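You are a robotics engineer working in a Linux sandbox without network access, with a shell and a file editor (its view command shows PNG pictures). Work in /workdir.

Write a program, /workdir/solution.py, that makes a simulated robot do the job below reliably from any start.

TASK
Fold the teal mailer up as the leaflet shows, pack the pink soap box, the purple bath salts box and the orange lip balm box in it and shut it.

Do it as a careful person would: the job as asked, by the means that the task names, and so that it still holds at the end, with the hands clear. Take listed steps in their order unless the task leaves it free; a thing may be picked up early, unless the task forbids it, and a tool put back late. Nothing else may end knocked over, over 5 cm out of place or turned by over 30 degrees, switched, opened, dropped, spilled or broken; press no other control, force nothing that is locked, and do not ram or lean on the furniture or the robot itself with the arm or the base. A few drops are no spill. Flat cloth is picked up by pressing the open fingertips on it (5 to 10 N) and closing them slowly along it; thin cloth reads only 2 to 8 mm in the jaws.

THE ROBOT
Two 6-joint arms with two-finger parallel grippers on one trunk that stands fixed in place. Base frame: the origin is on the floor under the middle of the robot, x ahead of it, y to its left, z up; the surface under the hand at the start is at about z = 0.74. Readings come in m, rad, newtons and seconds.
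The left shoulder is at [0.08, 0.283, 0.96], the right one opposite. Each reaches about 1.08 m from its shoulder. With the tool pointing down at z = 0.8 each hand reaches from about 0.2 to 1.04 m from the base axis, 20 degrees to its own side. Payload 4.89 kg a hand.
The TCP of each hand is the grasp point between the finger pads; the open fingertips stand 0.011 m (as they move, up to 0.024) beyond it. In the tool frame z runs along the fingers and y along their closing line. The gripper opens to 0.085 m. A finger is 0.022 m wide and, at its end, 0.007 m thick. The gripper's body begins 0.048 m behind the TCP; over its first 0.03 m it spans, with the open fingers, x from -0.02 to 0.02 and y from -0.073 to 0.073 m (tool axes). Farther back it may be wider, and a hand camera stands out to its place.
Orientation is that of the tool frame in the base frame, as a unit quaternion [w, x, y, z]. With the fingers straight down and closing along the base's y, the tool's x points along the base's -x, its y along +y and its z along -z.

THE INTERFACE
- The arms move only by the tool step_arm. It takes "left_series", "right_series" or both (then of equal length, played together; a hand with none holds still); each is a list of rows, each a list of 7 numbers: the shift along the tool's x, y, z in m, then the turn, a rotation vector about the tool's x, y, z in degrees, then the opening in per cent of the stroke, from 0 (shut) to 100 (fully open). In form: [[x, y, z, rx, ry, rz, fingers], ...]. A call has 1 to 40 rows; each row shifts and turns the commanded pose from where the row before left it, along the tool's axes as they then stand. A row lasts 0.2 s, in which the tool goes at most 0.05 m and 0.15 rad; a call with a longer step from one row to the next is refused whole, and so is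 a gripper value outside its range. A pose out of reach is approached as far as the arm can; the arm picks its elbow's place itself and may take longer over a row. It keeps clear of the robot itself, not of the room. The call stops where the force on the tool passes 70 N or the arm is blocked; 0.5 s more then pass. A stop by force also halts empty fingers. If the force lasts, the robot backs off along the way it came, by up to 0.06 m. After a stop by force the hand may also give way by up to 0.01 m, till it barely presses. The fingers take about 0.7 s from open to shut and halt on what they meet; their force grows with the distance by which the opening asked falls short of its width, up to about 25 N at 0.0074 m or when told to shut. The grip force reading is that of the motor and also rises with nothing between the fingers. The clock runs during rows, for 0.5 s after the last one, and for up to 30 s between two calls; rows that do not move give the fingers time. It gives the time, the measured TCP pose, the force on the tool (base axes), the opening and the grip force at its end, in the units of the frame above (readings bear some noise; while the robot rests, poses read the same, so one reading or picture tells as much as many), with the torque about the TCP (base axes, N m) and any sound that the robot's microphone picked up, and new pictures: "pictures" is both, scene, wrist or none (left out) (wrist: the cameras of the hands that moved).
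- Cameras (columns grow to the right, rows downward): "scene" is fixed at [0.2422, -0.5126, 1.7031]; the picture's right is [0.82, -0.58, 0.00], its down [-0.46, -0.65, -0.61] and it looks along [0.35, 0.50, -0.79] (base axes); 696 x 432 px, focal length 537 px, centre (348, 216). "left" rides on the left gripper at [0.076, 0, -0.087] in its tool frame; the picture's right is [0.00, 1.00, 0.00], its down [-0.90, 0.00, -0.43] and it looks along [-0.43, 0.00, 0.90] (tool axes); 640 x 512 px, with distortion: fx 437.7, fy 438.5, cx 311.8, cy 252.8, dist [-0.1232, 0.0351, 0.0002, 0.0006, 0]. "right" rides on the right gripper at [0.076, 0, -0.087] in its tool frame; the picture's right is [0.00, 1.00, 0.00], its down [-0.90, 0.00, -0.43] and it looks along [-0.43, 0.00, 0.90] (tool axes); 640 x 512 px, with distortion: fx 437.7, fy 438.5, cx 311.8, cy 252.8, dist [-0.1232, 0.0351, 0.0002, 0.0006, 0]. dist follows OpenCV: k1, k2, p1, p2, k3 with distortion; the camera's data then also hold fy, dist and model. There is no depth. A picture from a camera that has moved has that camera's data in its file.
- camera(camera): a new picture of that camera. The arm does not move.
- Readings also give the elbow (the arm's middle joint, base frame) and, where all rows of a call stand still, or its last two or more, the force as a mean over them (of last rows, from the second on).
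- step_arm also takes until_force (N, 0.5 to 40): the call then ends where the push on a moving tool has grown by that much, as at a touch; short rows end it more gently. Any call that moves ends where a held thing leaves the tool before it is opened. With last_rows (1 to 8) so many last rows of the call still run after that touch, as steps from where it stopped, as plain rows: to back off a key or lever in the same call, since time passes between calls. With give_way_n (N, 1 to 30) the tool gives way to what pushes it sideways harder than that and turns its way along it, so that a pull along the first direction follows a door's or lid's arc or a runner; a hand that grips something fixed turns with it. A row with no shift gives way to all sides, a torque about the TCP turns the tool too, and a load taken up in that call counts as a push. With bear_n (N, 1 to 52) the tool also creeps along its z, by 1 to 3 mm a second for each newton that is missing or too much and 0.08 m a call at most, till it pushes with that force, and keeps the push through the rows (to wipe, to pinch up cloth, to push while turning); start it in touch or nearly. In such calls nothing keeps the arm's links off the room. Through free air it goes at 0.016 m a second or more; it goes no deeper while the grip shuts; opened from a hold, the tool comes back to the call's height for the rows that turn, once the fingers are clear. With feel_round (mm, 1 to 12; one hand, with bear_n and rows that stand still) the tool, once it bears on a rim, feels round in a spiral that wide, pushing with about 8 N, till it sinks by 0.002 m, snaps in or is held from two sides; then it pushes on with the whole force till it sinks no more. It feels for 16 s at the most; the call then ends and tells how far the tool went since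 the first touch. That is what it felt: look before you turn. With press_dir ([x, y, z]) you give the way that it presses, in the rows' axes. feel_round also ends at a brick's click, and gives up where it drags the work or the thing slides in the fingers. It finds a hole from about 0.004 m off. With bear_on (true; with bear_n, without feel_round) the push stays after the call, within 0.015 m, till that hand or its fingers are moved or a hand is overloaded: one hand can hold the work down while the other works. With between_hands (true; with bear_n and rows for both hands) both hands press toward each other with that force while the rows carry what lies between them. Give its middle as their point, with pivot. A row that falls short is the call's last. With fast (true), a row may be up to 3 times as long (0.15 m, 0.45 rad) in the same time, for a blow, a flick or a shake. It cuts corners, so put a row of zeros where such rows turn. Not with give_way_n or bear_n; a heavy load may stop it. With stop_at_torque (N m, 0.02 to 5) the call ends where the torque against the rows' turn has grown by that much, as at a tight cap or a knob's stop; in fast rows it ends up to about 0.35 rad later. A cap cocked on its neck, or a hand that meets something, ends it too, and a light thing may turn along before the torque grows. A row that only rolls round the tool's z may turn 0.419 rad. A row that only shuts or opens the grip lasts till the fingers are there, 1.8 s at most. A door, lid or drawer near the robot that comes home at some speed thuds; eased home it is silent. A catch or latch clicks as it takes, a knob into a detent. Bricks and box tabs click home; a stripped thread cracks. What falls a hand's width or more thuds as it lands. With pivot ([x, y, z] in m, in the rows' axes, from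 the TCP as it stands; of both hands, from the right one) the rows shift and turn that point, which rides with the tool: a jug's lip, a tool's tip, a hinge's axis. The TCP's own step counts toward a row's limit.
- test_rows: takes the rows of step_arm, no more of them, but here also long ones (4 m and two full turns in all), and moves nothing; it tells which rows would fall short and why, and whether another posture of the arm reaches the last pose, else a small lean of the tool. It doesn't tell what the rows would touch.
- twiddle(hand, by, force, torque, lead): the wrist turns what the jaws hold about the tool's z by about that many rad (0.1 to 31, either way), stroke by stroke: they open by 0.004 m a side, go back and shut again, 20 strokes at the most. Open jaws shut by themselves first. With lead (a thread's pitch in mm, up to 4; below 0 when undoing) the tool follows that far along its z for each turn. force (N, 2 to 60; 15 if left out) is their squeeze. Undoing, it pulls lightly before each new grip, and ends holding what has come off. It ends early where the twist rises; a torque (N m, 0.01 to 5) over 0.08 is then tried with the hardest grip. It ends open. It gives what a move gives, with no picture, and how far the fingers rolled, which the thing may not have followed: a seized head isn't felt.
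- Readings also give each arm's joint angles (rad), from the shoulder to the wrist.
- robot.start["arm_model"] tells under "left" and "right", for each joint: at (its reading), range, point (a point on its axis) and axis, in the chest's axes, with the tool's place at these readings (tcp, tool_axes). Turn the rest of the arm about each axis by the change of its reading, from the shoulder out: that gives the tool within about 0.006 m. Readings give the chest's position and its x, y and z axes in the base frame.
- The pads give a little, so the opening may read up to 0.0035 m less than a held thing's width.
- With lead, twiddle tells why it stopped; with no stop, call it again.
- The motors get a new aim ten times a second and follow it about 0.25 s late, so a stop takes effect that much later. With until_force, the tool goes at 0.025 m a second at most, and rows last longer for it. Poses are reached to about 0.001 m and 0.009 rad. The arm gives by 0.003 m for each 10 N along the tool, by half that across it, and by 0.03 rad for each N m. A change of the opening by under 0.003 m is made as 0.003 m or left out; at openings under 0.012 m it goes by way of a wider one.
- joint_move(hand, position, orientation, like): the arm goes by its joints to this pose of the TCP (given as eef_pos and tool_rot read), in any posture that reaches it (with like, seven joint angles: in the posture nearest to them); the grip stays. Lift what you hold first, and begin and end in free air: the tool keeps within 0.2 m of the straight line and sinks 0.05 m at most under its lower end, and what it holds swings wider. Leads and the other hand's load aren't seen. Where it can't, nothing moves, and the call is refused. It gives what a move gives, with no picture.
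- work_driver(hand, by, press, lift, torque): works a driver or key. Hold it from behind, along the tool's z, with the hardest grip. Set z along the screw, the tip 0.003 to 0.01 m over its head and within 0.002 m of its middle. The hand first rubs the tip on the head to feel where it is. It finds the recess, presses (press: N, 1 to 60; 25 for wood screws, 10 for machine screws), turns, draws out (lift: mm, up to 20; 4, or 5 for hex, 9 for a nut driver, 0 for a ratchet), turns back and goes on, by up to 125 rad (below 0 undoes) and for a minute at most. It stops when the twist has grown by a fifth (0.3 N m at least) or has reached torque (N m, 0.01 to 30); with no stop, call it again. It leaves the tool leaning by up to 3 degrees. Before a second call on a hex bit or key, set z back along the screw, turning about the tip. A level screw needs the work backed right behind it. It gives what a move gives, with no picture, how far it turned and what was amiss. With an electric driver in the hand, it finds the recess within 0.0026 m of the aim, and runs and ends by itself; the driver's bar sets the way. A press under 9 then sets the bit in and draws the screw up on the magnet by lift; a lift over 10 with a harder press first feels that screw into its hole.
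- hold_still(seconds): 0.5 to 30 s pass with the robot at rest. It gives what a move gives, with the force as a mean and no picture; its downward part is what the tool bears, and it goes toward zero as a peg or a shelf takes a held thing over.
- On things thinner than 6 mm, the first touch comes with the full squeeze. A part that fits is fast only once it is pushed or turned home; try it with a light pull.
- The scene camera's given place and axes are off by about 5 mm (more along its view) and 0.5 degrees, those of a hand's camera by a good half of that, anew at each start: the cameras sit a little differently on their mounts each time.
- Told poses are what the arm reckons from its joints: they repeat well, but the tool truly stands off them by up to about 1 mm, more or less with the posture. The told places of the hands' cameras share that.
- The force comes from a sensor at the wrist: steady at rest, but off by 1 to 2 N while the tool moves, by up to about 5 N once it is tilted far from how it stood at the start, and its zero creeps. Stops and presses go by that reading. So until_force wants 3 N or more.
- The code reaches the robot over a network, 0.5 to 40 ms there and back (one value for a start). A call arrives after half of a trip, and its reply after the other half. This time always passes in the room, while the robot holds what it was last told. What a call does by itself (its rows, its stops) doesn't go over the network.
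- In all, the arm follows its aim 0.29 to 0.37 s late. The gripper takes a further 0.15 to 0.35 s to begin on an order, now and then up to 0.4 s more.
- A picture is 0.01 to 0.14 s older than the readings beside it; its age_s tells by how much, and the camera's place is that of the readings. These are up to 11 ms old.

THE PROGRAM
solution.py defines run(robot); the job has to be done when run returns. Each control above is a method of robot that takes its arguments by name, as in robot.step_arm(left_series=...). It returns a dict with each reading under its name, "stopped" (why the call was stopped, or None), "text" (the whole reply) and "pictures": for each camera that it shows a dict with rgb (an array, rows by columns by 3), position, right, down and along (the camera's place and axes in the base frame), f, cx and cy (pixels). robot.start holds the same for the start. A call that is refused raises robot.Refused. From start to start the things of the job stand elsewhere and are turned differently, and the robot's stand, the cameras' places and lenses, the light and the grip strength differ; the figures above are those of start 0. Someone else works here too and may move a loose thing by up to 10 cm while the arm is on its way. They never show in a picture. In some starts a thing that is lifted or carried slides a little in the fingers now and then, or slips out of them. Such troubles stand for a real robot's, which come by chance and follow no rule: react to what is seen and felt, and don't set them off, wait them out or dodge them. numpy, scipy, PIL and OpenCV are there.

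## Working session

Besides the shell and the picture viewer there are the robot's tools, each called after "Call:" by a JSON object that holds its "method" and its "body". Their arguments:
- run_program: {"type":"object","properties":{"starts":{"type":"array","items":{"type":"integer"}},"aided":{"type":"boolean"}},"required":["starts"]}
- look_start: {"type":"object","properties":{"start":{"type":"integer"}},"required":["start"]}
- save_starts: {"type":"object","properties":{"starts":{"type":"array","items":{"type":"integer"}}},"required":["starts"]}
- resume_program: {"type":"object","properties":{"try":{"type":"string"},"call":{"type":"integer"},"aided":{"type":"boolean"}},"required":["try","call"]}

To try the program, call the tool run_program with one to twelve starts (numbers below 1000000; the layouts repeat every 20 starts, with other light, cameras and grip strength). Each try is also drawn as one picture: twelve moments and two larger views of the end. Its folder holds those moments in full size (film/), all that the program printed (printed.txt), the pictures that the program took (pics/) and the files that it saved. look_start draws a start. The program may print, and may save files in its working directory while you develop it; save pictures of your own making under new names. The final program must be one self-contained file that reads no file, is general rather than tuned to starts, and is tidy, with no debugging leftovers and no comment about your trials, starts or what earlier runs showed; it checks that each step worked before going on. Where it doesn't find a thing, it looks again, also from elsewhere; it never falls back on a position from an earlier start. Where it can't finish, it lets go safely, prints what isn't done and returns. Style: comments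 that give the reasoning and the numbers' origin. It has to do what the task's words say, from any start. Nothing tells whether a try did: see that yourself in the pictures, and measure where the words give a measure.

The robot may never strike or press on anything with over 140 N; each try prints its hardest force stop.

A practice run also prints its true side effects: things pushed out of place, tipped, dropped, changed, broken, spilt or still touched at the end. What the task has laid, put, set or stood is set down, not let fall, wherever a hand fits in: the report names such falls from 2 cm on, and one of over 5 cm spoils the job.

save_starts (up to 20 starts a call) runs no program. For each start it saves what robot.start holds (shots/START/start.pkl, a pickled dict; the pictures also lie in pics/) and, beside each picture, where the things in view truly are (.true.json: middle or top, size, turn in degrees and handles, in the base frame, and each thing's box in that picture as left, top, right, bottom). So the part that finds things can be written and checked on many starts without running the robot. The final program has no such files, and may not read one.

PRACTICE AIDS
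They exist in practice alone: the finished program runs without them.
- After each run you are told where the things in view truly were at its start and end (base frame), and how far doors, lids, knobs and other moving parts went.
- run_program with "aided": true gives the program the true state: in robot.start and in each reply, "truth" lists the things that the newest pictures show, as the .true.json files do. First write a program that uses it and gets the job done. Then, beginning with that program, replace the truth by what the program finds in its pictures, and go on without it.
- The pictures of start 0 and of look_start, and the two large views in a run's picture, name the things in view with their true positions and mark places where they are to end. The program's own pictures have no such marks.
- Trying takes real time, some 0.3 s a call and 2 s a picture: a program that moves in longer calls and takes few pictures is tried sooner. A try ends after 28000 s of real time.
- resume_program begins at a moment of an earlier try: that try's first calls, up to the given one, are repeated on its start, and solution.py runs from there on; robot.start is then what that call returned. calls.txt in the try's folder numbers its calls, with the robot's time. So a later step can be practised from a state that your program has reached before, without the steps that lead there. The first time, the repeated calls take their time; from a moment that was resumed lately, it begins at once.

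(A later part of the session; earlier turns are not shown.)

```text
truly, at the end (base frame, m): teal mailer middle [0.442, 0.039, 0.741], turned -90.0 degrees; teal mailer left wall top middle [0.442, 0.129, 0.806], turned to 93.7 degrees (shut 90.0, open 0.0); teal mailer right wall top middle [0.442, -0.051, 0.806], turned to 93.6 degrees (shut 90.0, open 0.0); teal mailer lid middle [0.442, 0.039, 0.805], turned to 90.0 degrees (shut 90.0, open 0.0); teal mailer left lid wing middle [0.442, 0.121, 0.781], turned to 89.0 degrees (shut 90.0, open 0.0); teal mailer right lid wing middle [0.442, -0.044, 0.781], turned to 89.0 degrees (shut 90.0, open 0.0); teal mailer left front ear middle [0.41, 0.129, 0.773], turned to 89.5 degrees (shut 90.0, open 0.0); teal mailer right front ear middle [0.41, -0.051, 0.773], turned to 89.5 degrees (shut 90.0, open 0.0); teal mailer left inner wall middle [0.442, 0.125, 0.774], turned to 85.7 degrees (shut 90.0, open 0.0); teal mailer left outer wall middle [0.442, 0.132, 0.774], turned to 89.6 degrees (shut 90.0, open 0.0); teal mailer right inner wall middle [0.442, -0.047, 0.774], turned to 85.8 degrees (shut 90.0, open 0.0); teal mailer right outer wall middle [0.442, -0.055, 0.774], turned to 89.6 degrees (shut 90.0, open 0.0); teal mailer tuck flap middle [0.388, 0.039, 0.775], turned to 89.7 degrees (shut 90.0, open 0.0); teal mailer front wall middle [0.385, 0.039, 0.774], turned to 89.2 degrees (shut 90.0, open 0.0); teal mailer back wall middle [0.498, 0.039, 0.774], turned to 91.2 degrees (shut 90.0, open 0.0)
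truly, parts that move: teal mailer left inner wall turns from 90 (shut) to 0 (open) degrees: 0 at the start, 0 to 107.2 on the way, 85.7 at the end; teal mailer left wall top turns from 90 (shut) to 0 (open) degrees: 0 at the start, 0 to 99.2 on the way, 93.7 at the end; teal mailer left front ear turns from 90 (shut) to 0 (open) degrees: -0 at the start, -5.7 to 147 on the way, 89.5 at the end; teal mailer left outer wall turns from 90 (shut) to 0 (open) degrees: -0 at the start, -0 to 90.4 on the way, 89.6 at the end; teal mailer right back ear turns from 90 (shut) to 0 (open) degrees: 0 at the start, -6.7 to 141 on the way, 89.5 at the end; teal mailer right lid wing turns from 90 (shut) to 0 (open) degrees: 0 at the start, -1.5 to 156.7 on the way, 89 at the end; teal mailer right inner wall turns from 90 (shut) to 0 (open) degrees: 0 at the start, 0 to 121.4 on the way, 85.8 at the end; teal mailer right wall top turns from 90 (shut) to 0 (open) degrees: 0 at the start, -0.4 to 94.8 on the way, 93.6 at the end

start 34: the program ran to its end; ended at 1030 s after 448 calls; force stops 0; side effects: none; picture: runs/069_start34/film.png
truly, at the start (base frame, m): teal mailer middle [0.664, 0.241, 0.741], turned -94.0 degrees; pink soap box middle [0.861, 0.505, 0.75], turned 135.0 degrees; teal mailer inside top [0.668, 0.241, 0.743], turned -94.0 degrees; purple bath salts box middle [0.735, -0.048, 0.749], turned -83.0 degrees; orange lip balm box middle [0.953, -0.042, 0.749], turned 18.0 degrees; teal mailer left front ear middle [0.584, 0.362, 0.741], turned to -0.0 degrees (shut 90.0, open 0.0); teal mailer right inner wall middle [0.651, 0.045, 0.741], turned to 0.0 degrees (shut 90.0, open 0.0); teal mailer front wall middle [0.576, 0.247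, 0.741], turned to 0.0 degrees (shut 90.0, open 0.0); teal mailer right wall top middle [0.654, 0.08, 0.741], turned to 0.0 degrees (shut 90.0, open 0.0); teal mailer right front ear middle [0.569, 0.132, 0.741], turned to -0.0 degrees (shut 90.0, open 0.0); teal mailer right outer wall middle [0.656, 0.116, 0.741], turned to -0.0 degrees (shut 90.0, open 0.0); teal mailer left outer wall middle [0.672, 0.367, 0.741], turned to -0.0 degrees (shut 90.0, open 0.0); teal mailer left wall top middle [0.675, 0.403, 0.741], turned to 0.0 degrees (shut 90.0, open 0.0); teal mailer left inner wall middle [0.677, 0.438, 0.741], turned to 0.0 degrees (shut 90.0, open 0.0); teal mailer right back ear middle [0.744, 0.121, 0.741], turned to 0.0 degrees (shut 90.0, open 0.0)
truly, at the end (base frame, m): teal mailer middle [0.646, -0.07, 0.798], turned 175.0 degrees; pink soap box middle [0.861, 0.505, 0.75], turned 135.0 degrees; purple bath salts box middle [0.551, -0.281, 0.749], turned -94.0 degrees; orange lip balm box middle [0.953, -0.042, 0.749], turned 18.0 degrees; teal mailer front wall middle [0.643, -0.102, 0.854], turned to 90.6 degrees (shut 90.0, open 0.0); teal mailer left outer wall middle [0.736, -0.111, 0.798], turned to 89.6 degrees (shut 90.0, open 0.0); teal mailer right outer wall middle [0.55, -0.095, 0.798], turned to 89.6 degrees (shut 90.0, open 0.0); teal mailer left lid wing middle [0.741, -0.199, 0.744], turned to 0.1 degrees (shut 90.0, open 0.0); teal mailer lid middle [0.635, -0.19, 0.744], turned to 2.2 degrees (shut 90.0, open 0.0); teal mailer tuck flap middle [0.629, -0.259, 0.771], turned to 57.2 degrees (shut 90.0, open 0.0); teal mailer right lid wing middle [0.53, -0.18, 0.744], turned to 1.1 degrees (shut 90.0, open 0.0)
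truly, parts that move: teal mailer left front ear turns from 90 (shut) to 0 (open) degrees: -0 at the start, -5.7 to 145.9 on the way, 89.5 at the end; teal mailer right inner wall turns from 90 (shut) to 0 (open) degrees: 0 at the start, 0 to 123.7 on the way, 90.6 at the end; teal mailer front wall turns from 90 (shut) to 0 (open) degrees: 0 at the start, 0 to 137.6 on the way, 90.6 at the end; teal mailer right wall top turns from 90 (shut) to 0 (open) degrees: 0 at the start, -0.6 to 89.9 on the way, 88.7 at the end; teal mailer right front ear turns from 90 (shut) to 0 (open) degrees: -0 at the start, -5.7 to 145.5 on the way, 89.5 at the end; teal mailer right outer wall turns from 90 (shut) to 0 (open) degrees: -0 at the start, -0 to 95.8 on the way, 89.6 at the end; teal mailer left outer wall turns from 90 (shut) to 0 (open) degrees: -0 at the start, -0 to 90.4 on the way, 89.6 at the end; teal mailer left wall top turns from 90 (shut) to 0 (open) degrees: 0 at the start, 0 to 98.2 on the way, 92.9 at the end

start 35: the program ran to its end; ended at 832 s after 388 calls; force stops 0; side effects: none; picture: runs/069_start35/film.png
truly, at the start (base frame, m): teal mailer middle [0.543, 0.241, 0.741], turned -95.0 degrees; pink soap box middle [0.728, 0.456, 0.75], turned -64.0 degrees; teal mailer inside top [0.546, 0.241, 0.743], turned -95.0 degrees; purple bath salts box middle [0.633, 0.011, 0.749], turned 167.0 degrees; orange lip balm box middle [0.578, -0.081, 0.749], turned -137.0 degrees; teal mailer left inner wall middle [0.561, 0.438, 0.741], turned to 0.0 degrees (shut 90.0, open 0.0); teal mailer left wall top middle [0.558, 0.403, 0.741], turned to 0.0 degrees (shut 90.0, open 0.0); teal mailer left outer wall middle [0.555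, 0.367, 0.741], turned to -0.0 degrees (shut 90.0, open 0.0); teal mailer left back ear middle [0.641, 0.348, 0.741], turned to 0.0 degrees (shut 90.0, open 0.0); teal mailer right inner wall middle [0.524, 0.045, 0.741], turned to 0.0 degrees (shut 90.0, open 0.0); teal mailer right wall top middle [0.527, 0.08, 0.741], turned to 0.0 degrees (shut 90.0, open 0.0); teal mailer left lid wing middle [0.728, 0.33, 0.741], turned to 0.0 degrees (shut 90.0, open 0.0); teal mailer left front ear middle [0.466, 0.364, 0.741], turned to -0.0 degrees (shut 90.0, open 0.0); teal mailer right outer wall middle [0.53, 0.116, 0.741], turned to -0.0 degrees (shut 90.0, open 0.0); teal mailer right back ear middle [0.619, 0.119, 0.741], turned to 0.0 degrees (shut 90.0, open 0.0); teal mailer back wall middle [0.631, 0.233, 0.741], turned to -0.0 degrees (shut 90.0, open 0.0)
truly, at the end (base frame, m): teal mailer middle [0.443, 0.074, 0.741], turned -88.0 degrees; teal mailer left wall top middle [0.44, 0.164, 0.806], turned to 93.6 degrees (shut 90.0, open 0.0); teal mailer right wall top middle [0.447, -0.017, 0.806], turned to 94.8 degrees (shut 90.0, open 0.0); teal mailer lid middle [0.444, 0.074, 0.805], turned to 90.0 degrees (shut 90.0, open 0.0); teal mailer left lid wing middle [0.441, 0.155, 0.781], turned to 90.6 degrees (shut 90.0, open 0.0); teal mailer right lid wing middle [0.447, -0.009, 0.781], turned to 88.0 degrees (shut 90.0, open 0.0); teal mailer left front ear middle [0.408, 0.162, 0.773], turned to 89.5 degrees (shut 90.0, open 0.0); teal mailer right front ear middle [0.415, -0.018, 0.773], turned to 89.5 degrees (shut 90.0, open 0.0); teal mailer left inner wall middle [0.44, 0.16, 0.774], turned to 85.8 degrees (shut 90.0, open 0.0); teal mailer left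 outer wall middle [0.44, 0.167, 0.774], turned to 89.6 degrees (shut 90.0, open 0.0); teal mailer right inner wall middle [0.447, -0.013, 0.774], turned to 85.5 degrees (shut 90.0, open 0.0); teal mailer right outer wall middle [0.447, -0.02, 0.774], turned to 89.6 degrees (shut 90.0, open 0.0); teal mailer tuck flap middle [0.39, 0.071, 0.775], turned to 89.7 degrees (shut 90.0, open 0.0); teal mailer front wall middle [0.387, 0.071, 0.774], turned to 89.2 degrees (shut 90.0, open 0.0); teal mailer back wall middle [0.499, 0.076, 0.774], turned to 91.1 degrees (shut 90.0, open 0.0)
truly, parts that move: teal mailer left inner wall turns from 90 (shut) to 0 (open) degrees: 0 at the start, 0 to 108.5 on the way, 85.8 at the end; teal mailer left wall top turns from 90 (shut) to 0 (open) degrees: 0 at the start, -0.1 to 94.8 on the way, 93.6 at the end; teal mailer left outer wall turns from 90 (shut) to 0 (open) degrees: -0 at the start, -0 to 90.4 on the way, 89.6 at the end; teal mailer left back ear turns from 90 (shut) to 0 (open) degrees: 0 at the start, -1.1 to 143.9 on the way, 89.5 at the end; teal mailer right inner wall turns from 90 (shut) to 0 (open) degrees: 0 at the start, 0 to 121.5 on the way, 85.5 at the end; teal mailer right wall top turns from 90 (shut) to 0 (open) degrees: 0 at the start, -0.4 to 94.9 on the way, 94.8 at the end; teal mailer left lid wing turns from 90 (shut) to 0 (open) degrees: 0 at the start, -1.3 to 159.9 on the way, 90.6 at the end; teal mailer left front ear turns from 90 (shut) to 0 (open) degrees: -0 at the start, -8.8 to 147.1 on the way, 89.5 at the end

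start 36: the program ran to its end; ended at 875 s after 386 calls; force stops 0; side effects: none; picture: runs/069_start36/film.png
truly, at the start (base frame, m): teal mailer middle [0.613, 0.222, 0.741], turned -75.0 degrees; pink soap box middle [0.568, 0.524, 0.75], turned 49.0 degrees; teal mailer inside top [0.617, 0.223, 0.743], turned -75.0 degrees; purple bath salts box middle [0.68, -0.052, 0.749], turned -103.0 degrees; orange lip balm box middle [0.721, -0.19, 0.749], turned -61.0 degrees; teal mailer left inner wall middle [0.561, 0.412, 0.741], turned to 0.0 degrees (shut 90.0, open 0.0); teal mailer left wall top middle [0.57, 0.378, 0.741], turned to 0.0 degrees (shut 90.0, open 0.0); teal mailer left outer wall middle [0.58, 0.344, 0.741], turned to -0.0 degrees (shut 90.0, open 0.0); teal mailer left back ear middle [0.667, 0.356, 0.741], turned to 0.0 degrees (shut 90.0, open 0.0); teal mailer left front ear middle [0.498, 0.31, 0.741], turned to -0.0 degrees (shut 90.0, open 0.0); teal mailer left lid wing middle [0.755, 0.371, 0.741], turned to 0.0 degrees (shut 90.0, open 0.0); teal mailer right inner wall middle [0.665, 0.032, 0.741], turned to 0.0 degrees (shut 90.0, open 0.0); teal mailer back wall middle [0.699, 0.246, 0.741], turned to -0.0 degrees (shut 90.0, open 0.0); teal mailer right front ear middle [0.559, 0.088, 0.741], turned to -0.0 degrees (shut 90.0, open 0.0); teal mailer right wall top middle [0.656, 0.066, 0.741], turned to 0.0 degrees (shut 90.0, open 0.0); teal mailer front wall middle [0.527, 0.199, 0.741], turned to 0.0 degrees (shut 90.0, open 0.0)
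truly, at the end (base frame, m): teal mailer middle [0.539, 0.028, 0.741], turned -84.0 degrees; teal mailer left wall top middle [0.53, 0.117, 0.806], turned to 93.1 degrees (shut 90.0, open 0.0); teal mailer right wall top middle [0.549, -0.062, 0.807], turned to 88.7 degrees (shut 90.0, open 0.0); teal mailer lid middle [0.54, 0.028, 0.806], turned to 89.9 degrees (shut 90.0, open 0.0); teal mailer left lid wing middle [0.531, 0.109, 0.782], turned to 89.7 degrees (shut 90.0, open 0.0); teal mailer right lid wing middle [0.548, -0.054, 0.782], turned to 89.1 degrees (shut 90.0, open 0.0); teal mailer left inner wall middle [0.53, 0.114, 0.774], turned to 86.2 degrees (shut 90.0, open 0.0); teal mailer left outer wall middle [0.53, 0.121, 0.774], turned to 89.6 degrees (shut 90.0, open 0.0); teal mailer right front ear middle [0.517, -0.065, 0.773], turned to 89.5 degrees (shut 90.0, open 0.0); teal mailer right inner wall middle [0.548, -0.058, 0.775], turned to 90.7 degrees (shut 90.0, open 0.0); teal mailer right outer wall middle [0.549, -0.065, 0.774], turned to 89.6 degrees (shut 90.0, open 0.0); teal mailer tuck flap middle [0.486, 0.022, 0.776], turned to 89.7 degrees (shut 90.0, open 0.0); teal mailer front wall middle [0.483, 0.022, 0.774], turned to 89.3 degrees (shut 90.0, open 0.0); teal mailer back wall middle [0.595, 0.034, 0.774], turned to 91.1 degrees (shut 90.0, open 0.0)
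truly, parts that move: teal mailer left inner wall turns from 90 (shut) to 0 (open) degrees: 0 at the start, 0 to 123.8 on the way, 86.2 at the end; teal mailer left wall top turns from 90 (shut) to 0 (open) degrees: 0 at the start, -1.2 to 94.4 on the way, 93.1 at the end; teal mailer left outer wall turns from 90 (shut) to 0 (open) degrees: -0 at the start, -0 to 90.5 on the way, 89.6 at the end; teal mailer left back ear turns from 90 (shut) to 0 (open) degrees: 0 at the start, -1.1 to 140.7 on the way, 89.5 at the end; teal mailer left front ear turns from 90 (shut) to 0 (open) degrees: -0 at the start, -5.5 to 146.7 on the way, 89.5 at the end; teal mailer left lid wing turns from 90 (shut) to 0 (open) degrees: 0 at the start, -1.9 to 157.8 on the way, 89.7 at the end; teal mailer right inner wall turns from 90 (shut) to 0 (open) degrees: 0 at the start, 0 to 128.4 on the way, 90.7 at the end; teal mailer back wall turns from 90 (shut) to 0 (open) degrees: -0 at the start, -0 to 91.3 on the way, 91.1 at the end

start 37: the program ran to its end; ended at 937 s after 424 calls; force stops 0; side effects: none; picture: runs/069_start37/film.png
truly, at the start (base frame, m): teal mailer middle [0.456, 0.188, 0.741], turned -108.0 degrees; pink soap box middle [0.636, 0.432, 0.75], turned 154.0 degrees; teal mailer inside top [0.46, 0.186, 0.743], turned -108.0 degrees; purple bath salts box middle [0.538, -0.017, 0.749], turned -21.0 degrees; orange lip balm box middle [0.594, -0.199, 0.749], turned 92.0 degrees; mailer leaflet middle [0.758, -0.274, 0.873], turned -92.0 degrees; teal mailer left inner wall middle [0.518, 0.375, 0.741], turned to 0.0 degrees (shut 90.0, open 0.0); teal mailer left wall top middle [0.507, 0.341, 0.741], turned to 0.0 degrees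 (shut 90.0, open 0.0); teal mailer left back ear middle [0.575, 0.269, 0.741], turned to 0.0 degrees (shut 90.0, open 0.0); teal mailer left outer wall middle [0.496, 0.307, 0.741], turned to -0.0 degrees (shut 90.0, open 0.0); teal mailer right lid wing middle [0.59, 0.031, 0.741], turned to 0.0 degrees (shut 90.0, open 0.0); teal mailer left lid wing middle [0.657, 0.233, 0.741], turned to 0.0 degrees (shut 90.0, open 0.0); teal mailer left front ear middle [0.409, 0.324, 0.741], turned to -0.0 degrees (shut 90.0, open 0.0); teal mailer tuck flap middle [0.703, 0.106, 0.741], turned to -0.0 degrees (shut 90.0, open 0.0); teal mailer right back ear middle [0.503, 0.051, 0.741], turned to 0.0 degrees (shut 90.0, open 0.0); teal mailer lid middle [0.623, 0.132, 0.741], turned to -0.0 degrees (shut 90.0, open 0.0)
truly, at the end (base frame, m): teal mailer middle [0.446, 0.016, 0.741], turned -91.0 degrees; teal mailer right wall top middle [0.444, -0.075, 0.806], turned to 92.7 degrees (shut 90.0, open 0.0); teal mailer left wall top middle [0.449, 0.106, 0.806], turned to 93.4 degrees (shut 90.0, open 0.0); teal mailer lid middle [0.446, 0.016, 0.807], turned to 88.7 degrees (shut 90.0, open 0.0); teal mailer right lid wing middle [0.444, -0.067, 0.783], turned to 89.0 degrees (shut 90.0, open 0.0); teal mailer left lid wing middle [0.448, 0.098, 0.783], turned to 89.0 degrees (shut 90.0, open 0.0); teal mailer right front ear middle [0.412, -0.074, 0.773], turned to 89.5 degrees (shut 90.0, open 0.0); teal mailer left front ear middle [0.417, 0.107, 0.773], turned to 89.5 degrees (shut 90.0, open 0.0); teal mailer right inner wall middle [0.444, -0.071, 0.774], turned to 86.6 degrees (shut 90.0, open 0.0); teal mailer right outer wall middle [0.444, -0.078, 0.774],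 turned to 89.6 degrees (shut 90.0, open 0.0); teal mailer tuck flap middle [0.392, 0.017, 0.778], turned to 90.9 degrees (shut 90.0, open 0.0); teal mailer left inner wall middle [0.448, 0.102, 0.774], turned to 85.9 degrees (shut 90.0, open 0.0); teal mailer left outer wall middle [0.449, 0.109, 0.774], turned to 89.6 degrees (shut 90.0, open 0.0); teal mailer front wall middle [0.389, 0.017, 0.774], turned to 89.2 degrees (shut 90.0, open 0.0); teal mailer back wall middle [0.502, 0.014, 0.774], turned to 91.1 degrees (shut 90.0, open 0.0)
truly, parts that move: teal mailer left inner wall turns from 90 (shut) to 0 (open) degrees: 0 at the start, 0 to 107.1 on the way, 85.9 at the end; teal mailer left wall top turns from 90 (shut) to 0 (open) degrees: 0 at the start, -0.1 to 99.1 on the way, 93.4 at the end; teal mailer left back ear turns from 90 (shut) to 0 (open) degrees: 0 at the start, -1.1 to 139.3 on the way, 89.5 at the end; teal mailer left outer wall turns from 90 (shut) to 0 (open) degrees: -0 at the start, -0 to 90.4 on the way, 89.6 at the end; teal mailer right lid wing turns from 90 (shut) to 0 (open) degrees: 0 at the start, -1.4 to 156 on the way, 89 at the end; teal mailer left lid wing turns from 90 (shut) to 0 (open) degrees: 0 at the start, -1.4 to 154.9 on the way, 89 at the end; teal mailer left front ear turns from 90 (shut) to 0 (open) degrees: -0 at the start, -5 to 145.3 on the way, 89.5 at the end; teal mailer tuck flap turns from 90 (shut) to 0 (open) degrees: -0 at the start, -0 to 119 on the way, 90.9 at the end

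start 38: the program ran to its end; ended at 921 s after 404 calls; force stops 0; side effects: none; picture: runs/069_start38/film.png
truly, at the start (base frame, m): teal mailer middle [0.503, 0.179, 0.741], turned -77.0 degrees; pink soap box middle [0.905, 0.371, 0.75], turned 104.0 degrees; teal mailer inside top [0.507, 0.18, 0.743], turned -77.0 degrees; purple bath salts box middle [0.707, -0.056, 0.749], turned -78.0 degrees; orange lip balm box middle [0.762, -0.204, 0.749], turned 127.0 degrees; teal mailer right inner wall middle [0.548, -0.013, 0.741], turned to 0.0 degrees (shut 90.0, open 0.0); teal mailer right wall top middle [0.54, 0.022, 0.741], turned to 0.0 degrees (shut 90.0, open 0.0); teal mailer right outer wall middle [0.532, 0.057, 0.741], turned to -0.0 degrees (shut 90.0, open 0.0); teal mailer right front ear middle [0.444, 0.047, 0.741], turned to -0.0 degrees (shut 90.0, open 0.0); teal mailer left lid wing middle [0.65, 0.323, 0.741], turned to 0.0 degrees (shut 90.0, open 0.0); teal mailer right back ear middle [0.615, 0.087, 0.741], turned to 0.0 degrees (shut 90.0, open 0.0); teal mailer left back ear middle [0.562, 0.311, 0.741], turned to 0.0 degrees (shut 90.0, open 0.0); teal mailer left inner wall middle [0.457, 0.371, 0.741], turned to 0.0 degrees (shut 90.0, open 0.0); teal mailer left wall top middle [0.465, 0.337, 0.741], turned to 0.0 degrees (shut 90.0, open 0.0); teal mailer left outer wall middle [0.474, 0.302, 0.741], turned to -0.0 degrees (shut 90.0, open 0.0); teal mailer right lid wing middle [0.699, 0.117, 0.741], turned to 0.0 degrees (shut 90.0, open 0.0)
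truly, at the end (base frame, m): teal mailer middle [0.539, 0.04, 0.741], turned -83.0 degrees; teal mailer left wall top middle [0.527, 0.129, 0.806], turned to 93.3 degrees (shut 90.0, open 0.0); teal mailer right wall top middle [0.551, -0.05, 0.806], turned to 93.2 degrees (shut 90.0, open 0.0); teal mailer lid middle [0.539, 0.04, 0.807], turned to 88.7 degrees (shut 90.0, open 0.0); teal mailer left lid wing middle [0.528, 0.122, 0.783], turned to 89.0 degrees (shut 90.0, open 0.0); teal mailer right lid wing middle [0.55, -0.042, 0.783], turned to 89.1 degrees (shut 90.0, open 0.0); teal mailer left inner wall middle [0.528, 0.126, 0.774], turned to 86.1 degrees (shut 90.0, open 0.0); teal mailer left outer wall middle [0.527, 0.133, 0.774], turned to 89.6 degrees (shut 90.0, open 0.0); teal mailer tuck flap middle [0.485, 0.033, 0.778], turned to 91.0 degrees (shut 90.0, open 0.0); teal mailer right front ear middle [0.519, -0.054, 0.773], turned to 89.5 degrees (shut 90.0, open 0.0); teal mailer right inner wall middle [0.55, -0.046, 0.774], turned to 86.2 degrees (shut 90.0, open 0.0); teal mailer front wall middle [0.482, 0.032, 0.774], turned to 89.3 degrees (shut 90.0, open 0.0); teal mailer right outer wall middle [0.551, -0.053, 0.774], turned to 89.6 degrees (shut 90.0, open 0.0); teal mailer back wall middle [0.594, 0.047, 0.774], turned to 91.1 degrees (shut 90.0, open 0.0)
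truly, parts that move: teal mailer right inner wall turns from 90 (shut) to 0 (open) degrees: 0 at the start, 0 to 121.2 on the way, 86.2 at the end; teal mailer right wall top turns from 90 (shut) to 0 (open) degrees: 0 at the start, -0.4 to 94.4 on the way, 93.2 at the end; teal mailer right outer wall turns from 90 (shut) to 0 (open) degrees: -0 at the start, -0 to 95.8 on the way, 89.6 at the end; teal mailer right front ear turns from 90 (shut) to 0 (open) degrees: -0 at the start, -5.8 to 146.4 on the way, 89.5 at the end; teal mailer left lid wing turns from 90 (shut) to 0 (open) degrees: 0 at the start, -1.1 to 155.4 on the way, 89 at the end; teal mailer right back ear turns from 90 (shut) to 0 (open) degrees: 0 at the start, -6.7 to 140.4 on the way, 89.5 at the end; teal mailer left back ear turns from 90 (shut) to 0 (open) degrees: 0 at the start, -1.1 to 138.5 on the way, 89.5 at the end; teal mailer left inner wall turns from 90 (shut) to 0 (open) degrees: 0 at the start, 0 to 107 on the way, 86.1 at the end

start 39: the program ran to its end; ended at 823 s after 358 calls; force stops 0; side effects: none; picture: runs/069_start39/film.png
truly, at the start (base frame, m): teal mailer middle [0.442, 0.231, 0.741], turned -87.0 degrees; pink soap box middle [0.66, 0.445, 0.75], turned 78.0 degrees; teal mailer inside top [0.446, 0.232, 0.743], turned -87.0 degrees; purple bath salts box middle [0.641, 0.035, 0.749], turned -85.0 degrees; orange lip balm box middle [0.652, -0.165, 0.749], turned -42.0 degrees; teal mailer right inner wall middle [0.454, 0.034, 0.741], turned to 0.0 degrees (shut 90.0, open 0.0); teal mailer left inner wall middle [0.431, 0.428, 0.741], turned to 0.0 degrees (shut 90.0, open 0.0); teal mailer left wall top middle [0.433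, 0.393, 0.741], turned to 0.0 degrees (shut 90.0, open 0.0); teal mailer left back ear middle [0.523, 0.351, 0.741], turned to 0.0 degrees (shut 90.0, open 0.0); teal mailer left outer wall middle [0.435, 0.357, 0.741], turned to -0.0 degrees (shut 90.0, open 0.0); teal mailer right wall top middle [0.452, 0.07, 0.741], turned to 0.0 degrees (shut 90.0, open 0.0); teal mailer left lid wing middle [0.613, 0.347, 0.741], turned to 0.0 degrees (shut 90.0, open 0.0); teal mailer right back ear middle [0.536, 0.121, 0.741], turned to 0.0 degrees (shut 90.0, open 0.0); teal mailer right outer wall middle [0.45, 0.105, 0.741], turned to -0.0 degrees (shut 90.0, open 0.0); small folded green t-shirt middle [0.503, -0.353, 0.771], turned -89.0 degrees; teal mailer left front ear middle [0.348, 0.341, 0.741], turned to -0.0 degrees (shut 90.0, open 0.0)
truly, at the end (base frame, m): teal mailer middle [0.448, 0.076, 0.741], turned -88.0 degrees; teal mailer left wall top middle [0.444, 0.166, 0.806], turned to 93.3 degrees (shut 90.0, open 0.0); teal mailer right wall top middle [0.452, -0.014, 0.806], turned to 92.9 degrees (shut 90.0, open 0.0); teal mailer lid middle [0.448, 0.076, 0.806], turned to 89.6 degrees (shut 90.0, open 0.0); teal mailer left lid wing middle [0.445, 0.159, 0.782], turned to 89.1 degrees (shut 90.0, open 0.0); teal mailer right lid wing middle [0.452, -0.006, 0.782], turned to 89.0 degrees (shut 90.0, open 0.0); teal mailer left front ear middle [0.413, 0.165, 0.773], turned to 89.5 degrees (shut 90.0, open 0.0); teal mailer right front ear middle [0.42, -0.015, 0.773], turned to 89.5 degrees (shut 90.0, open 0.0); teal mailer left inner wall middle [0.444, 0.163, 0.774], turned to 86.1 degrees (shut 90.0, open 0.0); teal mailer left outer wall middle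 [0.444, 0.17, 0.774], turned to 89.6 degrees (shut 90.0, open 0.0); teal mailer right inner wall middle [0.452, -0.01, 0.774], turned to 86.4 degrees (shut 90.0, open 0.0); teal mailer right outer wall middle [0.452, -0.017, 0.774], turned to 89.6 degrees (shut 90.0, open 0.0); teal mailer tuck flap middle [0.394, 0.074, 0.776], turned to 90.1 degrees (shut 90.0, open 0.0); teal mailer front wall middle [0.391, 0.074, 0.774], turned to 89.2 degrees (shut 90.0, open 0.0); teal mailer back wall middle [0.504, 0.079, 0.774], turned to 91.1 degrees (shut 90.0, open 0.0)
truly, parts that move: teal mailer right inner wall turns from 90 (shut) to 0 (open) degrees: 0 at the start, 0 to 124.8 on the way, 86.4 at the end; teal mailer left inner wall turns from 90 (shut) to 0 (open) degrees: 0 at the start, -0.1 to 105.2 on the way, 86.1 at the end; teal mailer left wall top turns from 90 (shut) to 0 (open) degrees: 0 at the start, -0.1 to 99.5 on the way, 93.3 at the end; teal mailer left back ear turns from 90 (shut) to 0 (open) degrees: 0 at the start, -1.2 to 140.4 on the way, 89.5 at the end; teal mailer left outer wall turns from 90 (shut) to 0 (open) degrees: -0 at the start, -0 to 90.4 on the way, 89.6 at the end; teal mailer right wall top turns from 90 (shut) to 0 (open) degrees: 0 at the start, -0.4 to 94.2 on the way, 92.9 at the end; teal mailer left lid wing turns from 90 (shut) to 0 (open) degrees: 0 at the start, -1.3 to 156.4 on the way, 89.1 at the end; teal mailer right back ear turns from 90 (shut) to 0 (open) degrees: 0 at the start, -6.1 to 140.3 on the way, 89.5 at the end
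```

```bash
cd /workdir; ls runs | tail -15; tail -40 runs/069_start22/log.txt; echo ------; tail -60 runs/069_start34/log.txt
```

```text
066_start2
067_start2
068_start2
069_start22
069_start23
069_start24
069_start26
069_start30
069_start33
069_start34
069_start35
069_start36
069_start37
069_start38
069_start39
    [262] 611s press_home: L(-89.1 12.3 12.6) F(-6.4 -5.1 50.7) w9.7 | M(1 0 -1) F=89 Lt=87 Li=93 heard: click, click
  look 23 (resume 268) 6.7s (549.8 32.3 -85.1) err(0.8 0.3 -0.1) Lo=90 Li=179 LBe=90 LFe=90
== pack the purple bath salts box [270] 622s
  item 25 purple span 130: (739.4 -180.1 139.2) err(-0.6 -0.1 -0.8)
  pick purple right span 46 cam 139 lean -12 at (739.4 -180.1 139.2)
    held w45.6 f8.1
  look 26 (resume 283) 1.1s (550.7 32.4 -85.3) err(1.7 0.4 -0.3)
  item 27 purple span 90: (556.3 -14.3 4.0) err(1.3 -0.3 -1.0)
== pack the orange lip balm box [285] 658s
  item 29 orange span 130: (664.6 -91.5 5.7) err(-0.4 -0.5 -0.3)
  pick orange right span 30 cam -174 lean -12 at (664.6 -91.5 5.7)
    [291] 671s pick: R(665.6 -90.8 42.6) F(0.8 -0.6 0.4) w54.7 |  stopped in row 3 (right hand): the force on the tool changed by as much as 
  !! pack the orange lip balm box: the fingers met something above the table
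  look 30 (resume 293) 1.0s (550.9 32.3 -85.3) err(1.9 -0.7 -0.3)
== pack the orange lip balm box [295] 675s
  item 32 orange span 130: (664.2 -91.4 5.6) err(-0.8 -0.4 -0.4)
  pick orange right span 30 cam -174 lean -12 at (664.2 -91.4 5.6)
    [301] 686s pick: R(666.0 -90.6 42.1) F(0.6 0.8 1.8) w54.3 |  stopped in row 3 (right hand): the force on the tool changed by as much as 
  !! pack the orange lip balm box: the fingers met something above the table
  look 33 (resume 303) 1.0s (550.5 33.5 -85.2) err(2.5 0.5 -0.2)
== pack the orange lip balm box [305] 690s
  item 35 orange span 130: (664.2 -91.3 5.3) err(-0.8 -0.3 -0.7)
  pick orange right span 30 cam -175 lean -12 at (664.2 -91.3 5.3)
    [311] 702s pick: R(665.8 -90.4 42.1) F(-0.2 -0.2 1.7) w54.0 |  stopped in row 3 (right hand): the force on the tool changed by as much as 
  !! pack the orange lip balm box: the fingers met something above the table
  look 36 (resume 313) 1.0s (550.3 34.0 -85.2) err(2.3 -0.0 -0.2)
== pack the orange lip balm box [315] 706s
  item 38 orange span 130: (664.2 -91.1 5.3) err(-0.8 -0.1 -0.7)
  pick orange right span 30 cam -175 lean -12 at (664.2 -91.1 5.3)
    [321] 717s pick: R(666.4 -91.6 41.9) F(0.6 0.3 1.7) w54.3 |  stopped in row 3 (right hand): the force on the tool changed by as much as 
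  !! pack the orange lip balm box: the fingers met something above the table
  look 39 (resume 323) 0.8s (550.4 34.9 -85.2) err(2.4 -0.1 -0.2)
== pack the orange lip balm box [325] 721s
  item 41 orange span 130: (664.4 -91.5 5.6) err(-0.6 -0.5 -0.4)
  pick orange right span 30 cam -174 lean -12 at (664.4 -91.5 5.6)
    [331] 732s pick: R(666.0 -90.8 40.4) F(0.2 0.0 0.9) w54.0 |  stopped in row 3 (right hand): the force on the tool changed by as much as 
  !! pack the orange lip balm box: the fingers met something above the table
  look 42 (resume 333) 0.8s (550.0 35.2 -85.1) err(2.0 0.2 -0.1)
  !! Stopped: could not pack the orange lip balm box. Not done: pack the orange lip balm box, pack the pink soap box, fold the right wing in, fold the left wing in, fold the flap in, shut the lid.
end [335] 736s
------
  look 18 (resume 185) 4.2s (600.4 28.1 -84.2) err(-0.6 0.1 -0.4) B=71 lid=6 LBe=81 LFe=83
== lock the right wall [187] 428s
  again 19 moved(0.6 0.4 0.2) err(-0.0 0.6 -0.2)
  card_at 20 -1.00
    [236] 570s press_home: R(88.8 10.8 13.2) F(3.4 -5.2 48.5) w9.5 | M(-1 2 1) Rt=86 Ri=94 heard: click, click
  look 21 (resume 242) 7.2s (598.3 28.8 -84.1) err(1.3 0.8 -0.1) F=88 B=91 lid=1 Ro=90 Ri=179 RBe=90 RFe=90(-5)
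== lock the left wall [244] 581s
  again 22 moved(1.2 -1.1 1.0) err(-1.5 0.8 -0.4)
  card_at 23 -1.00
    [271] 658s press_home: L(-88.9 10.8 27.4) F(-4.3 -4.5 33.8) w9.5 | M(1 1 0) Lt=81 Li=100 heard: click, click
  look 24 (resume 278) 6.9s (595.1 26.1 -83.4) err(1.1 0.1 -0.4) F=89 Lo=90 Li=179 LBe=90 LFe=90
== pack the purple bath salts box [280] 671s
  item 26 purple span 130: (769.9 -78.4 52.3) err(-1.1 0.6 -0.7)
  pick purple right span 46 cam 52 lean -12 at (769.9 -78.4 52.3)
    held w45.5 f9.1
    [289] 702s carry: R(37.9 -12.3 93.5) F(0.3 -0.0 -0.2) w45.5 | M(-88 -80 -49) stopped in row 3 (right hand): the force on the tool changed by as much as 
  !! pack the purple bath salts box: the box met something above its place
  look 27 (resume 294) 0.8s (504.9 106.2 -133.0) err(-1.1 1.2 -0.2) lid=4
== bring the mailer into reach [296] 721s
  look 28 (resume 304) 0.8s (589.2 20.7 -90.7) err(1.2 0.7 -0.7) lid=3(+3)
== pack the purple bath salts box [306] 743s
  item 30 purple span 130: (769.9 -77.5 52.7) err(-1.1 0.5 -0.3)
  pick purple right span 46 cam 53 lean -12 at (769.9 -77.5 52.7)
    held w45.5 f7.1
    [315] 768s carry: R(37.7 -11.5 91.4) F(0.3 0.0 -0.1) w45.5 | M(-87 -74 -49) tilt1 stopped in row 4 (right hand): the force on the tool changed by as much as 
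  !! pack the purple bath salts box: the box met something above its place
  look 31 (resume 320) 0.9s (515.5 110.9 -139.9) err(-1.5 0.9 -0.6) lid=4(+3)
== bring the mailer into reach [322] 787s
  look 32 (resume 330) 1.0s (590.0 20.8 -90.7) err(1.0 0.8 -0.7) lid=3(+3) flap=13(-3)
== pack the purple bath salts box [332] 810s
  item 34 purple span 130: (769.3 -74.9 52.7) err(-0.7 0.1 -0.3)
  pick purple right span 46 cam 53 lean -12 at (769.3 -74.9 52.7)
    held w45.5 f9.2
    [341] 834s carry: R(35.6 -10.6 91.2) F(1.0 0.5 -0.3) w45.5 | M(-90 -77 -48) stopped in row 4 (right hand): the force on the tool changed by as much as 
  !! pack the purple bath salts box: the box met something above its place
  look 35 (resume 346) 1.0s (512.8 113.5 -139.4) err(-1.2 1.5 -0.6) flap=13
== bring the mailer into reach [348] 852s
  look 36 (resume 356) 1.2s (589.1 21.5 -90.6) err(1.1 0.5 -0.6) lid=3(+3)
== pack the purple bath salts box [358] 874s
  item 38 purple span 130: (768.4 -75.4 52.7) err(-0.6 -0.4 -0.3)
  pick purple right span 46 cam 53 lean -12 at (768.4 -75.4 52.7)
    held w45.5 f9.6
  look 39 (resume 371) 1.0s (502.3 120.1 -148.5) err(-1.7 1.1 -0.5)
  item 40 purple span 90: none
== bring the mailer into reach [373] 909s
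  look 41 (resume 381) 1.1s (589.5 20.0 -90.8) err(1.5 -0.0 -0.8) lid=3(+3) flap=13(-3)
== pack the purple bath salts box [383] 932s
  item 43 purple span 130: none
  item 44 purple span 600: (680.3 -57.0 -1.0) err(-0.7 0.0 -1.0)
  item 45 purple span 130: none
  item 46 purple span 600: (680.2 -56.8 -0.8) err(-0.8 0.2 -0.8)
  item 47 purple span 130: none
  item 48 purple span 600: (680.0 -56.9 -0.9) err(-1.0 0.1 -0.9)
  pick purple right span 70 cam -91 lean 15 at (680.0 -56.9 -0.9)
    held w73.1 f20.2
  look 49 (resume 428) LOST 0.8s (589.5 20.0 -90.8) err(-56.5 90.0 94.2) TILT90 lid=2(+3)? flap=57(-46)?
  look 50 (resume 437) LOST 3.5s (589.5 20.0 -90.8) err(-56.5 90.0 94.2) TILT90 lid=2(+3)? flap=57(-46)
  look 51 (resume 446) LOST 3.5s (589.5 20.0 -90.8) err(-56.5 90.0 94.3) TILT90 lid=2(+3)? flap=57(-46)?
  !! Stopped: lost sight of the mailer. Not done: pack the purple bath salts box, pack the orange lip balm box, pack the pink soap box, fold the right wing in, fold the left wing in, fold the flap in, shut the lid.
end [448] 1030s
```

```bash
cd /workdir; cat src/6_job.py | sed -n '/def hindrance/,/def find_inside/p'
```

```text
    def hindrance(self, hand, pose, name):
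        """By how many mm a hand's pose is out of reach, or too near the room's wall or other things."""
        tip, axes, width = pose
        wrist = tip - 266 * axes[:, 2]
        fingers = tip + grid([-11, 11], [-width / 2 - 10, width / 2 + 10], [0]) @ axes.T
        body = tip + np.array([(0, 75, -70), (0, -75, -70), (100, 0, -120), (60, 0, -120), (-55, 0, -120)]) @ axes.T
        card = folded(panel_frames(self.state), SPOT_PANEL, SPOT_PLACE)
        others = np.vstack([box_rim(other, place) for other, place in self.loose.items()
                            if other != name and tip[2] < 30] + [1e4 * U])
        roll = nearest(bearing(axes[:, 0]) - 180 - 30 * SIDE[hand], 0, 360)
        return sum(max(0, excess) for excess in (
            np.linalg.norm(wrist - SHOULDER[hand]) - 875, 330 - tip[0], abs(roll) - 160,
            max(wrist[1] + (180 if hand == LEFT else 60), body[:, 1].max()) + 20 - self.table.wall,
            8 - cdist(fingers[:, :2], others[:, :2]).min(), 30 - cdist(body, card).min(),
            (55 - cdist([tip], card[card[:, 2] > 20]).min(initial=55)),
            (10 - self.table.clearance(body).min()) / 2, (55 - self.table.clearance(tip)) * (tip[2] >= 30)))

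    def carrying_hindrance(self, hand, way, name):
        """The hindrances every 30 mm along a way through these poses in the room, added up."""
        return sum(self.hindrance(hand, pose, name) for a, b in zip(way, way[1:])
                   for pose in self.hands.rows(hand, a, b, 1 + int(np.linalg.norm(b.tip - a.tip) / 30))[1])

    def grasps(self, name, pose, hands, quarters=range(4), leans=(0, 15, -15, 28, -28)):
        """Ways to take a box, the best first: (hindrance, hand, axes, the width between the fingers)."""
        item, options = ITEMS[name], []
        for hand, quarter, lean in product(hands, quarters, leans):
            axes, span = leaning(pose[2] + 90 * quarter, lean), item.length if quarter % 2 else item.width
            hindrance = self.hindrance(hand, Pose(np.array([*pose[:2], 8]), axes, min(span + 24, STROKE)), name)
            reach = np.linalg.norm(pose[:2] - SHOULDER[hand][:2])
            options.append((10 * hindrance + abs(lean) + span + 10 * axes[0, 0] + reach / 20, hindrance, hand, axes, span))
        return [option[1:] for option in sorted(options, key=lambda option: option[0])]

    def packing_grasp(self, name, pose):
        """The grasp across the box's width that suits the mailer, by the hand on its side, if there is one."""
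        grasp = self.grasps(name, pose, [RIGHT if pose[1] < self.table.wall - 550 - 100 else LEFT], (0, 2), [LID_LEAN])[0]
        return grasp if grasp[0] < 3 else None

    def step_aside(self, hand):
        self.hands.work_in()
        self.hands.move(hand, [Pose(np.array([420, -310 * SIDE[hand], 300]), tool(180), 0)])

    def look_at_box(self, name):
        """Find a box anew from close by, just before it is taken; if it is gone, search the table."""
        for _ in range(3):
            x, y, _ = self.loose[name]
            hand = RIGHT if y < self.table.wall - 650 else LEFT
            eye = np.array([min(x - 130, 720), min(y, self.table.wall - 260), 390])
            self.step_aside(OTHER[hand])
            views = self.pictures({hand: ((x, y, 0), eye)})
            if not (self.find_box(name, views, (x, y), 130)
                    or any(self.find_box(name, self.overview(shift), (650, 50), 600) for shift in (0, 50))):
                raise GiveUp(f'could not find the {name}')
            if np.linalg.norm(self.loose[name][:2] - (x, y)) < 50:      # else it was not in the picture's middle
                break
        return self.loose[name]

    def pick(self, name, hand, axes, span):
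        """Take a box by its sides, the fingertips 5 mm off the table. Gives the tips' height."""
        hands, place = self.hands, np.array([*self.loose[name][:2], 0])
        width = min(span + 24, STROKE)
        low = 5 + 11 * abs(axes[2, 0]) + tip_length(span) - tip_length(width)    # they reach out as they close
        self.step_aside(OTHER[hand])
        above = place + 60 * unit((SHOULDER[hand] - place) * (1, 1, 0))     # an arm reaches less far high up
        hands.move(hand, [Pose(above + 250 * Z, axes, width), Pose(place + 120 * Z), Pose(place + 60 * Z), Pose(place + (low + 22) * Z)])
        if hands.move(hand, [Pose(place + low * Z)], step=5, touch=8):
            raise Blocked('the fingers met something above the table')
        hands.grip(hand, span - SQUEEZE)
        if not span - SQUEEZE + 1.6 < hands.opening(hand) < span + 4:
            raise Blocked('the box is not between the fingers')
        return hands.tip(hand, felt=True)[2]

    def carry(self, name, hand, way, rest):
        """Carry a box along the way and lower it to rest, or till it touches. Tells whether it is down;
        a box that has slid in the fingers touches up to 12 mm early, one on top of another 18 mm."""
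        hands = self.hands
        try:
            hands.move(hand, way, carrying=True)
            hands.move(hand, [Pose(rest + 0.5 * Z)], step=5, touch=6, carrying=True)
        except Blocked:
            if hands.opening(hand) > hands.width[hand] + 1.5:       # still held: set it down where it is
                hands.move(hand, [Pose(hands.tip(hand) * (1, 1, 0) + 8 * Z)], step=5, touch=6)
            raise
        finally:                    # also where it has slipped out
            self.loose[name][:2] = (hands.origin + hands.frame @ hands.tip(hand))[:2]
        return hands.tip(hand, felt=True)[2] < rest[2] + 15

    def deliver(self, name, hand, way, rest, opening):
        """Set the held box down at rest. If something is in the way there, take it back."""
        hands, start = self.hands, self.hands.tip(hand)
        if not self.carry(name, hand, way, rest):
            self.carry(name, hand, way[::-1], start)
            raise Blocked('the box met something above its place')
        hands.grip(hand, opening)

    def set_aside(self, name, taken):
        """Put a box down at the nearest place that is out of the mailer's way and easy to reach."""
        pose, table = self.look_at_box(name), self.table
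        _, hand, axes, span = self.grasps(name, pose, list(SIDE))[0]
        others = [other[:2] for key, other in self.loose.items() if key != name]
        spots = grid(np.arange(max(360, table.front + 60), 940, 20), np.arange(-300, table.wall - 60, 20))
        # A box reaches 42 mm from its middle; each millimetre of room that is missing counts tenfold.
        cost = np.linalg.norm(spots - pose[:2], axis=1) / 2 + 10 * sum(np.maximum(0, missing) for missing in (
            80 - taken.query(spots)[0], 70 - table.clearance(spots),
            min(55, table.clearance(pose)) - table.clearance(np.linspace(pose[:2], spots, 12)).min(0), 110 - cdist(spots, others + [(0, 0)]).min(1)))
        options = []
        for index, spin in product(np.argsort(cost)[:150], (0, 45, -45, 90, -90)):
            if options and cost[index] > min(options)[0]:
                break
            way = [Pose(np.array([*pose[:2], 36]), axes, span), Pose(np.array([*spots[index], 36]), turn(Z, spin) @ axes, span)]
            hindrance = (self.hindrance(hand, Pose(np.array([*spots[index], 8]), way[1].axes, STROKE), name)
                         + self.carrying_hindrance(hand, way, name) / 2)
            awkward = not self.packing_grasp(name, np.array([*spots[index], pose[2] + spin]))
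            options.append((cost[index] + 50 * hindrance + 150 * awkward + abs(spin) / 5, index, spin))
        _, index, spin = min(options)
        height = self.pick(name, hand, axes, span)
        start, rest = self.hands.tip(hand), np.array([*spots[index], height])
        self.deliver(name, hand, [Pose(start + 30 * Z, axes), Pose(rest + 30 * Z, turn(Z, spin) @ axes)], rest, span + 16)
        self.loose[name][2] += spin

    def place_inside(self, name):
        """The boxes lie side by side. The first two go as near to a side wall as the fingers allow, and
        the last one into the middle of the gap. Gives the place along u, and the room to spare there."""
        half = ITEMS[name].width / 2
        places = np.arange(half + 14 - INSIDE, INSIDE - 14 - half + 1)
        spare = np.full(len(places), 99.0)
        for other, pose in self.packed.items():
            rim = box_rim(other, pose)[:, 0]
            spare = np.minimum(spare, np.maximum(rim.min() - places, places - rim.max()) - half)
        merit = spare if len(self.packed) == len(ITEMS) - 1 else 100 * np.minimum(spare, 8) + np.abs(places + 0.1)
        return places[np.argmax(merit)], spare[np.argmax(merit)]

    def pack(self, name):
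        hands = self.hands
        if self.find_inside(name):
            return
        pose = self.look_at_box(name)
        grasp = self.packing_grasp(name, pose)
        if not grasp:
            return self.set_aside(name, cKDTree(carried(SPOT_PLACE, pose_of(self.state))[:, :2]))
        _, hand, axes, span = grasp
        u, spare = self.place_inside(name)
        height = self.pick(name, hand, axes, span)
        hands.work_in(*pose_of(self.state))
        # Near a side wall the hand leans away from it. The box then lands on its lower edge, and drops
        # flat as the fingers open. Where no gap is left, it is laid on the others.
        side, start, lean = SIDE[hand], hands.tip(hand), -np.sign(u) * np.interp(abs(u), (15, 45), (0, 18))
        rest = np.array([u + np.sign(lean) * span / 2 * (1 - cos(lean)) + height * sin(lean), 2,
                         CARD + span / 2 * abs(sin(lean)) + height * cos(lean) + 18 * (spare < 0)])
        # It stays low, where a slip does no harm, and comes in from the side, before the wing.
        first, level = Pose(start + 30 * Z, hands.frame.T @ axes, hands.width[hand]), leaning(-90, LID_LEAN)
        last, axes = Pose(np.array([250 * side, -15, first.tip[2]]), level, first.width), turn(V, lean) @ level
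        ways = [[first, first._replace(tip=np.array([side * wide, start[1] + dv, first.tip[2]])), last]
                for wide in (max(250, abs(start[0])), 250, 200) for dv in (0, -50, 50, -100)]
        way = min(ways, key=lambda way: self.carrying_hindrance(hand, [hands.in_room(pose) for pose in way], name))
        way += [Pose(np.array([160 * side, -15, 98]), level), Pose(np.array([0.8 * rest[0], -12, 98]), axes)]
        self.deliver(name, hand, way, rest, span + 4 + 0.4 * abs(lean))
        hands.move(hand, [Pose(rest - 25 * axes[:, 2]), Pose(np.array([0, -20, 100]), level),
                          Pose(np.array([40 * side, -60, 180]))])
        self.look()
        self.find_inside(name)

    def find_inside(self, name):
```

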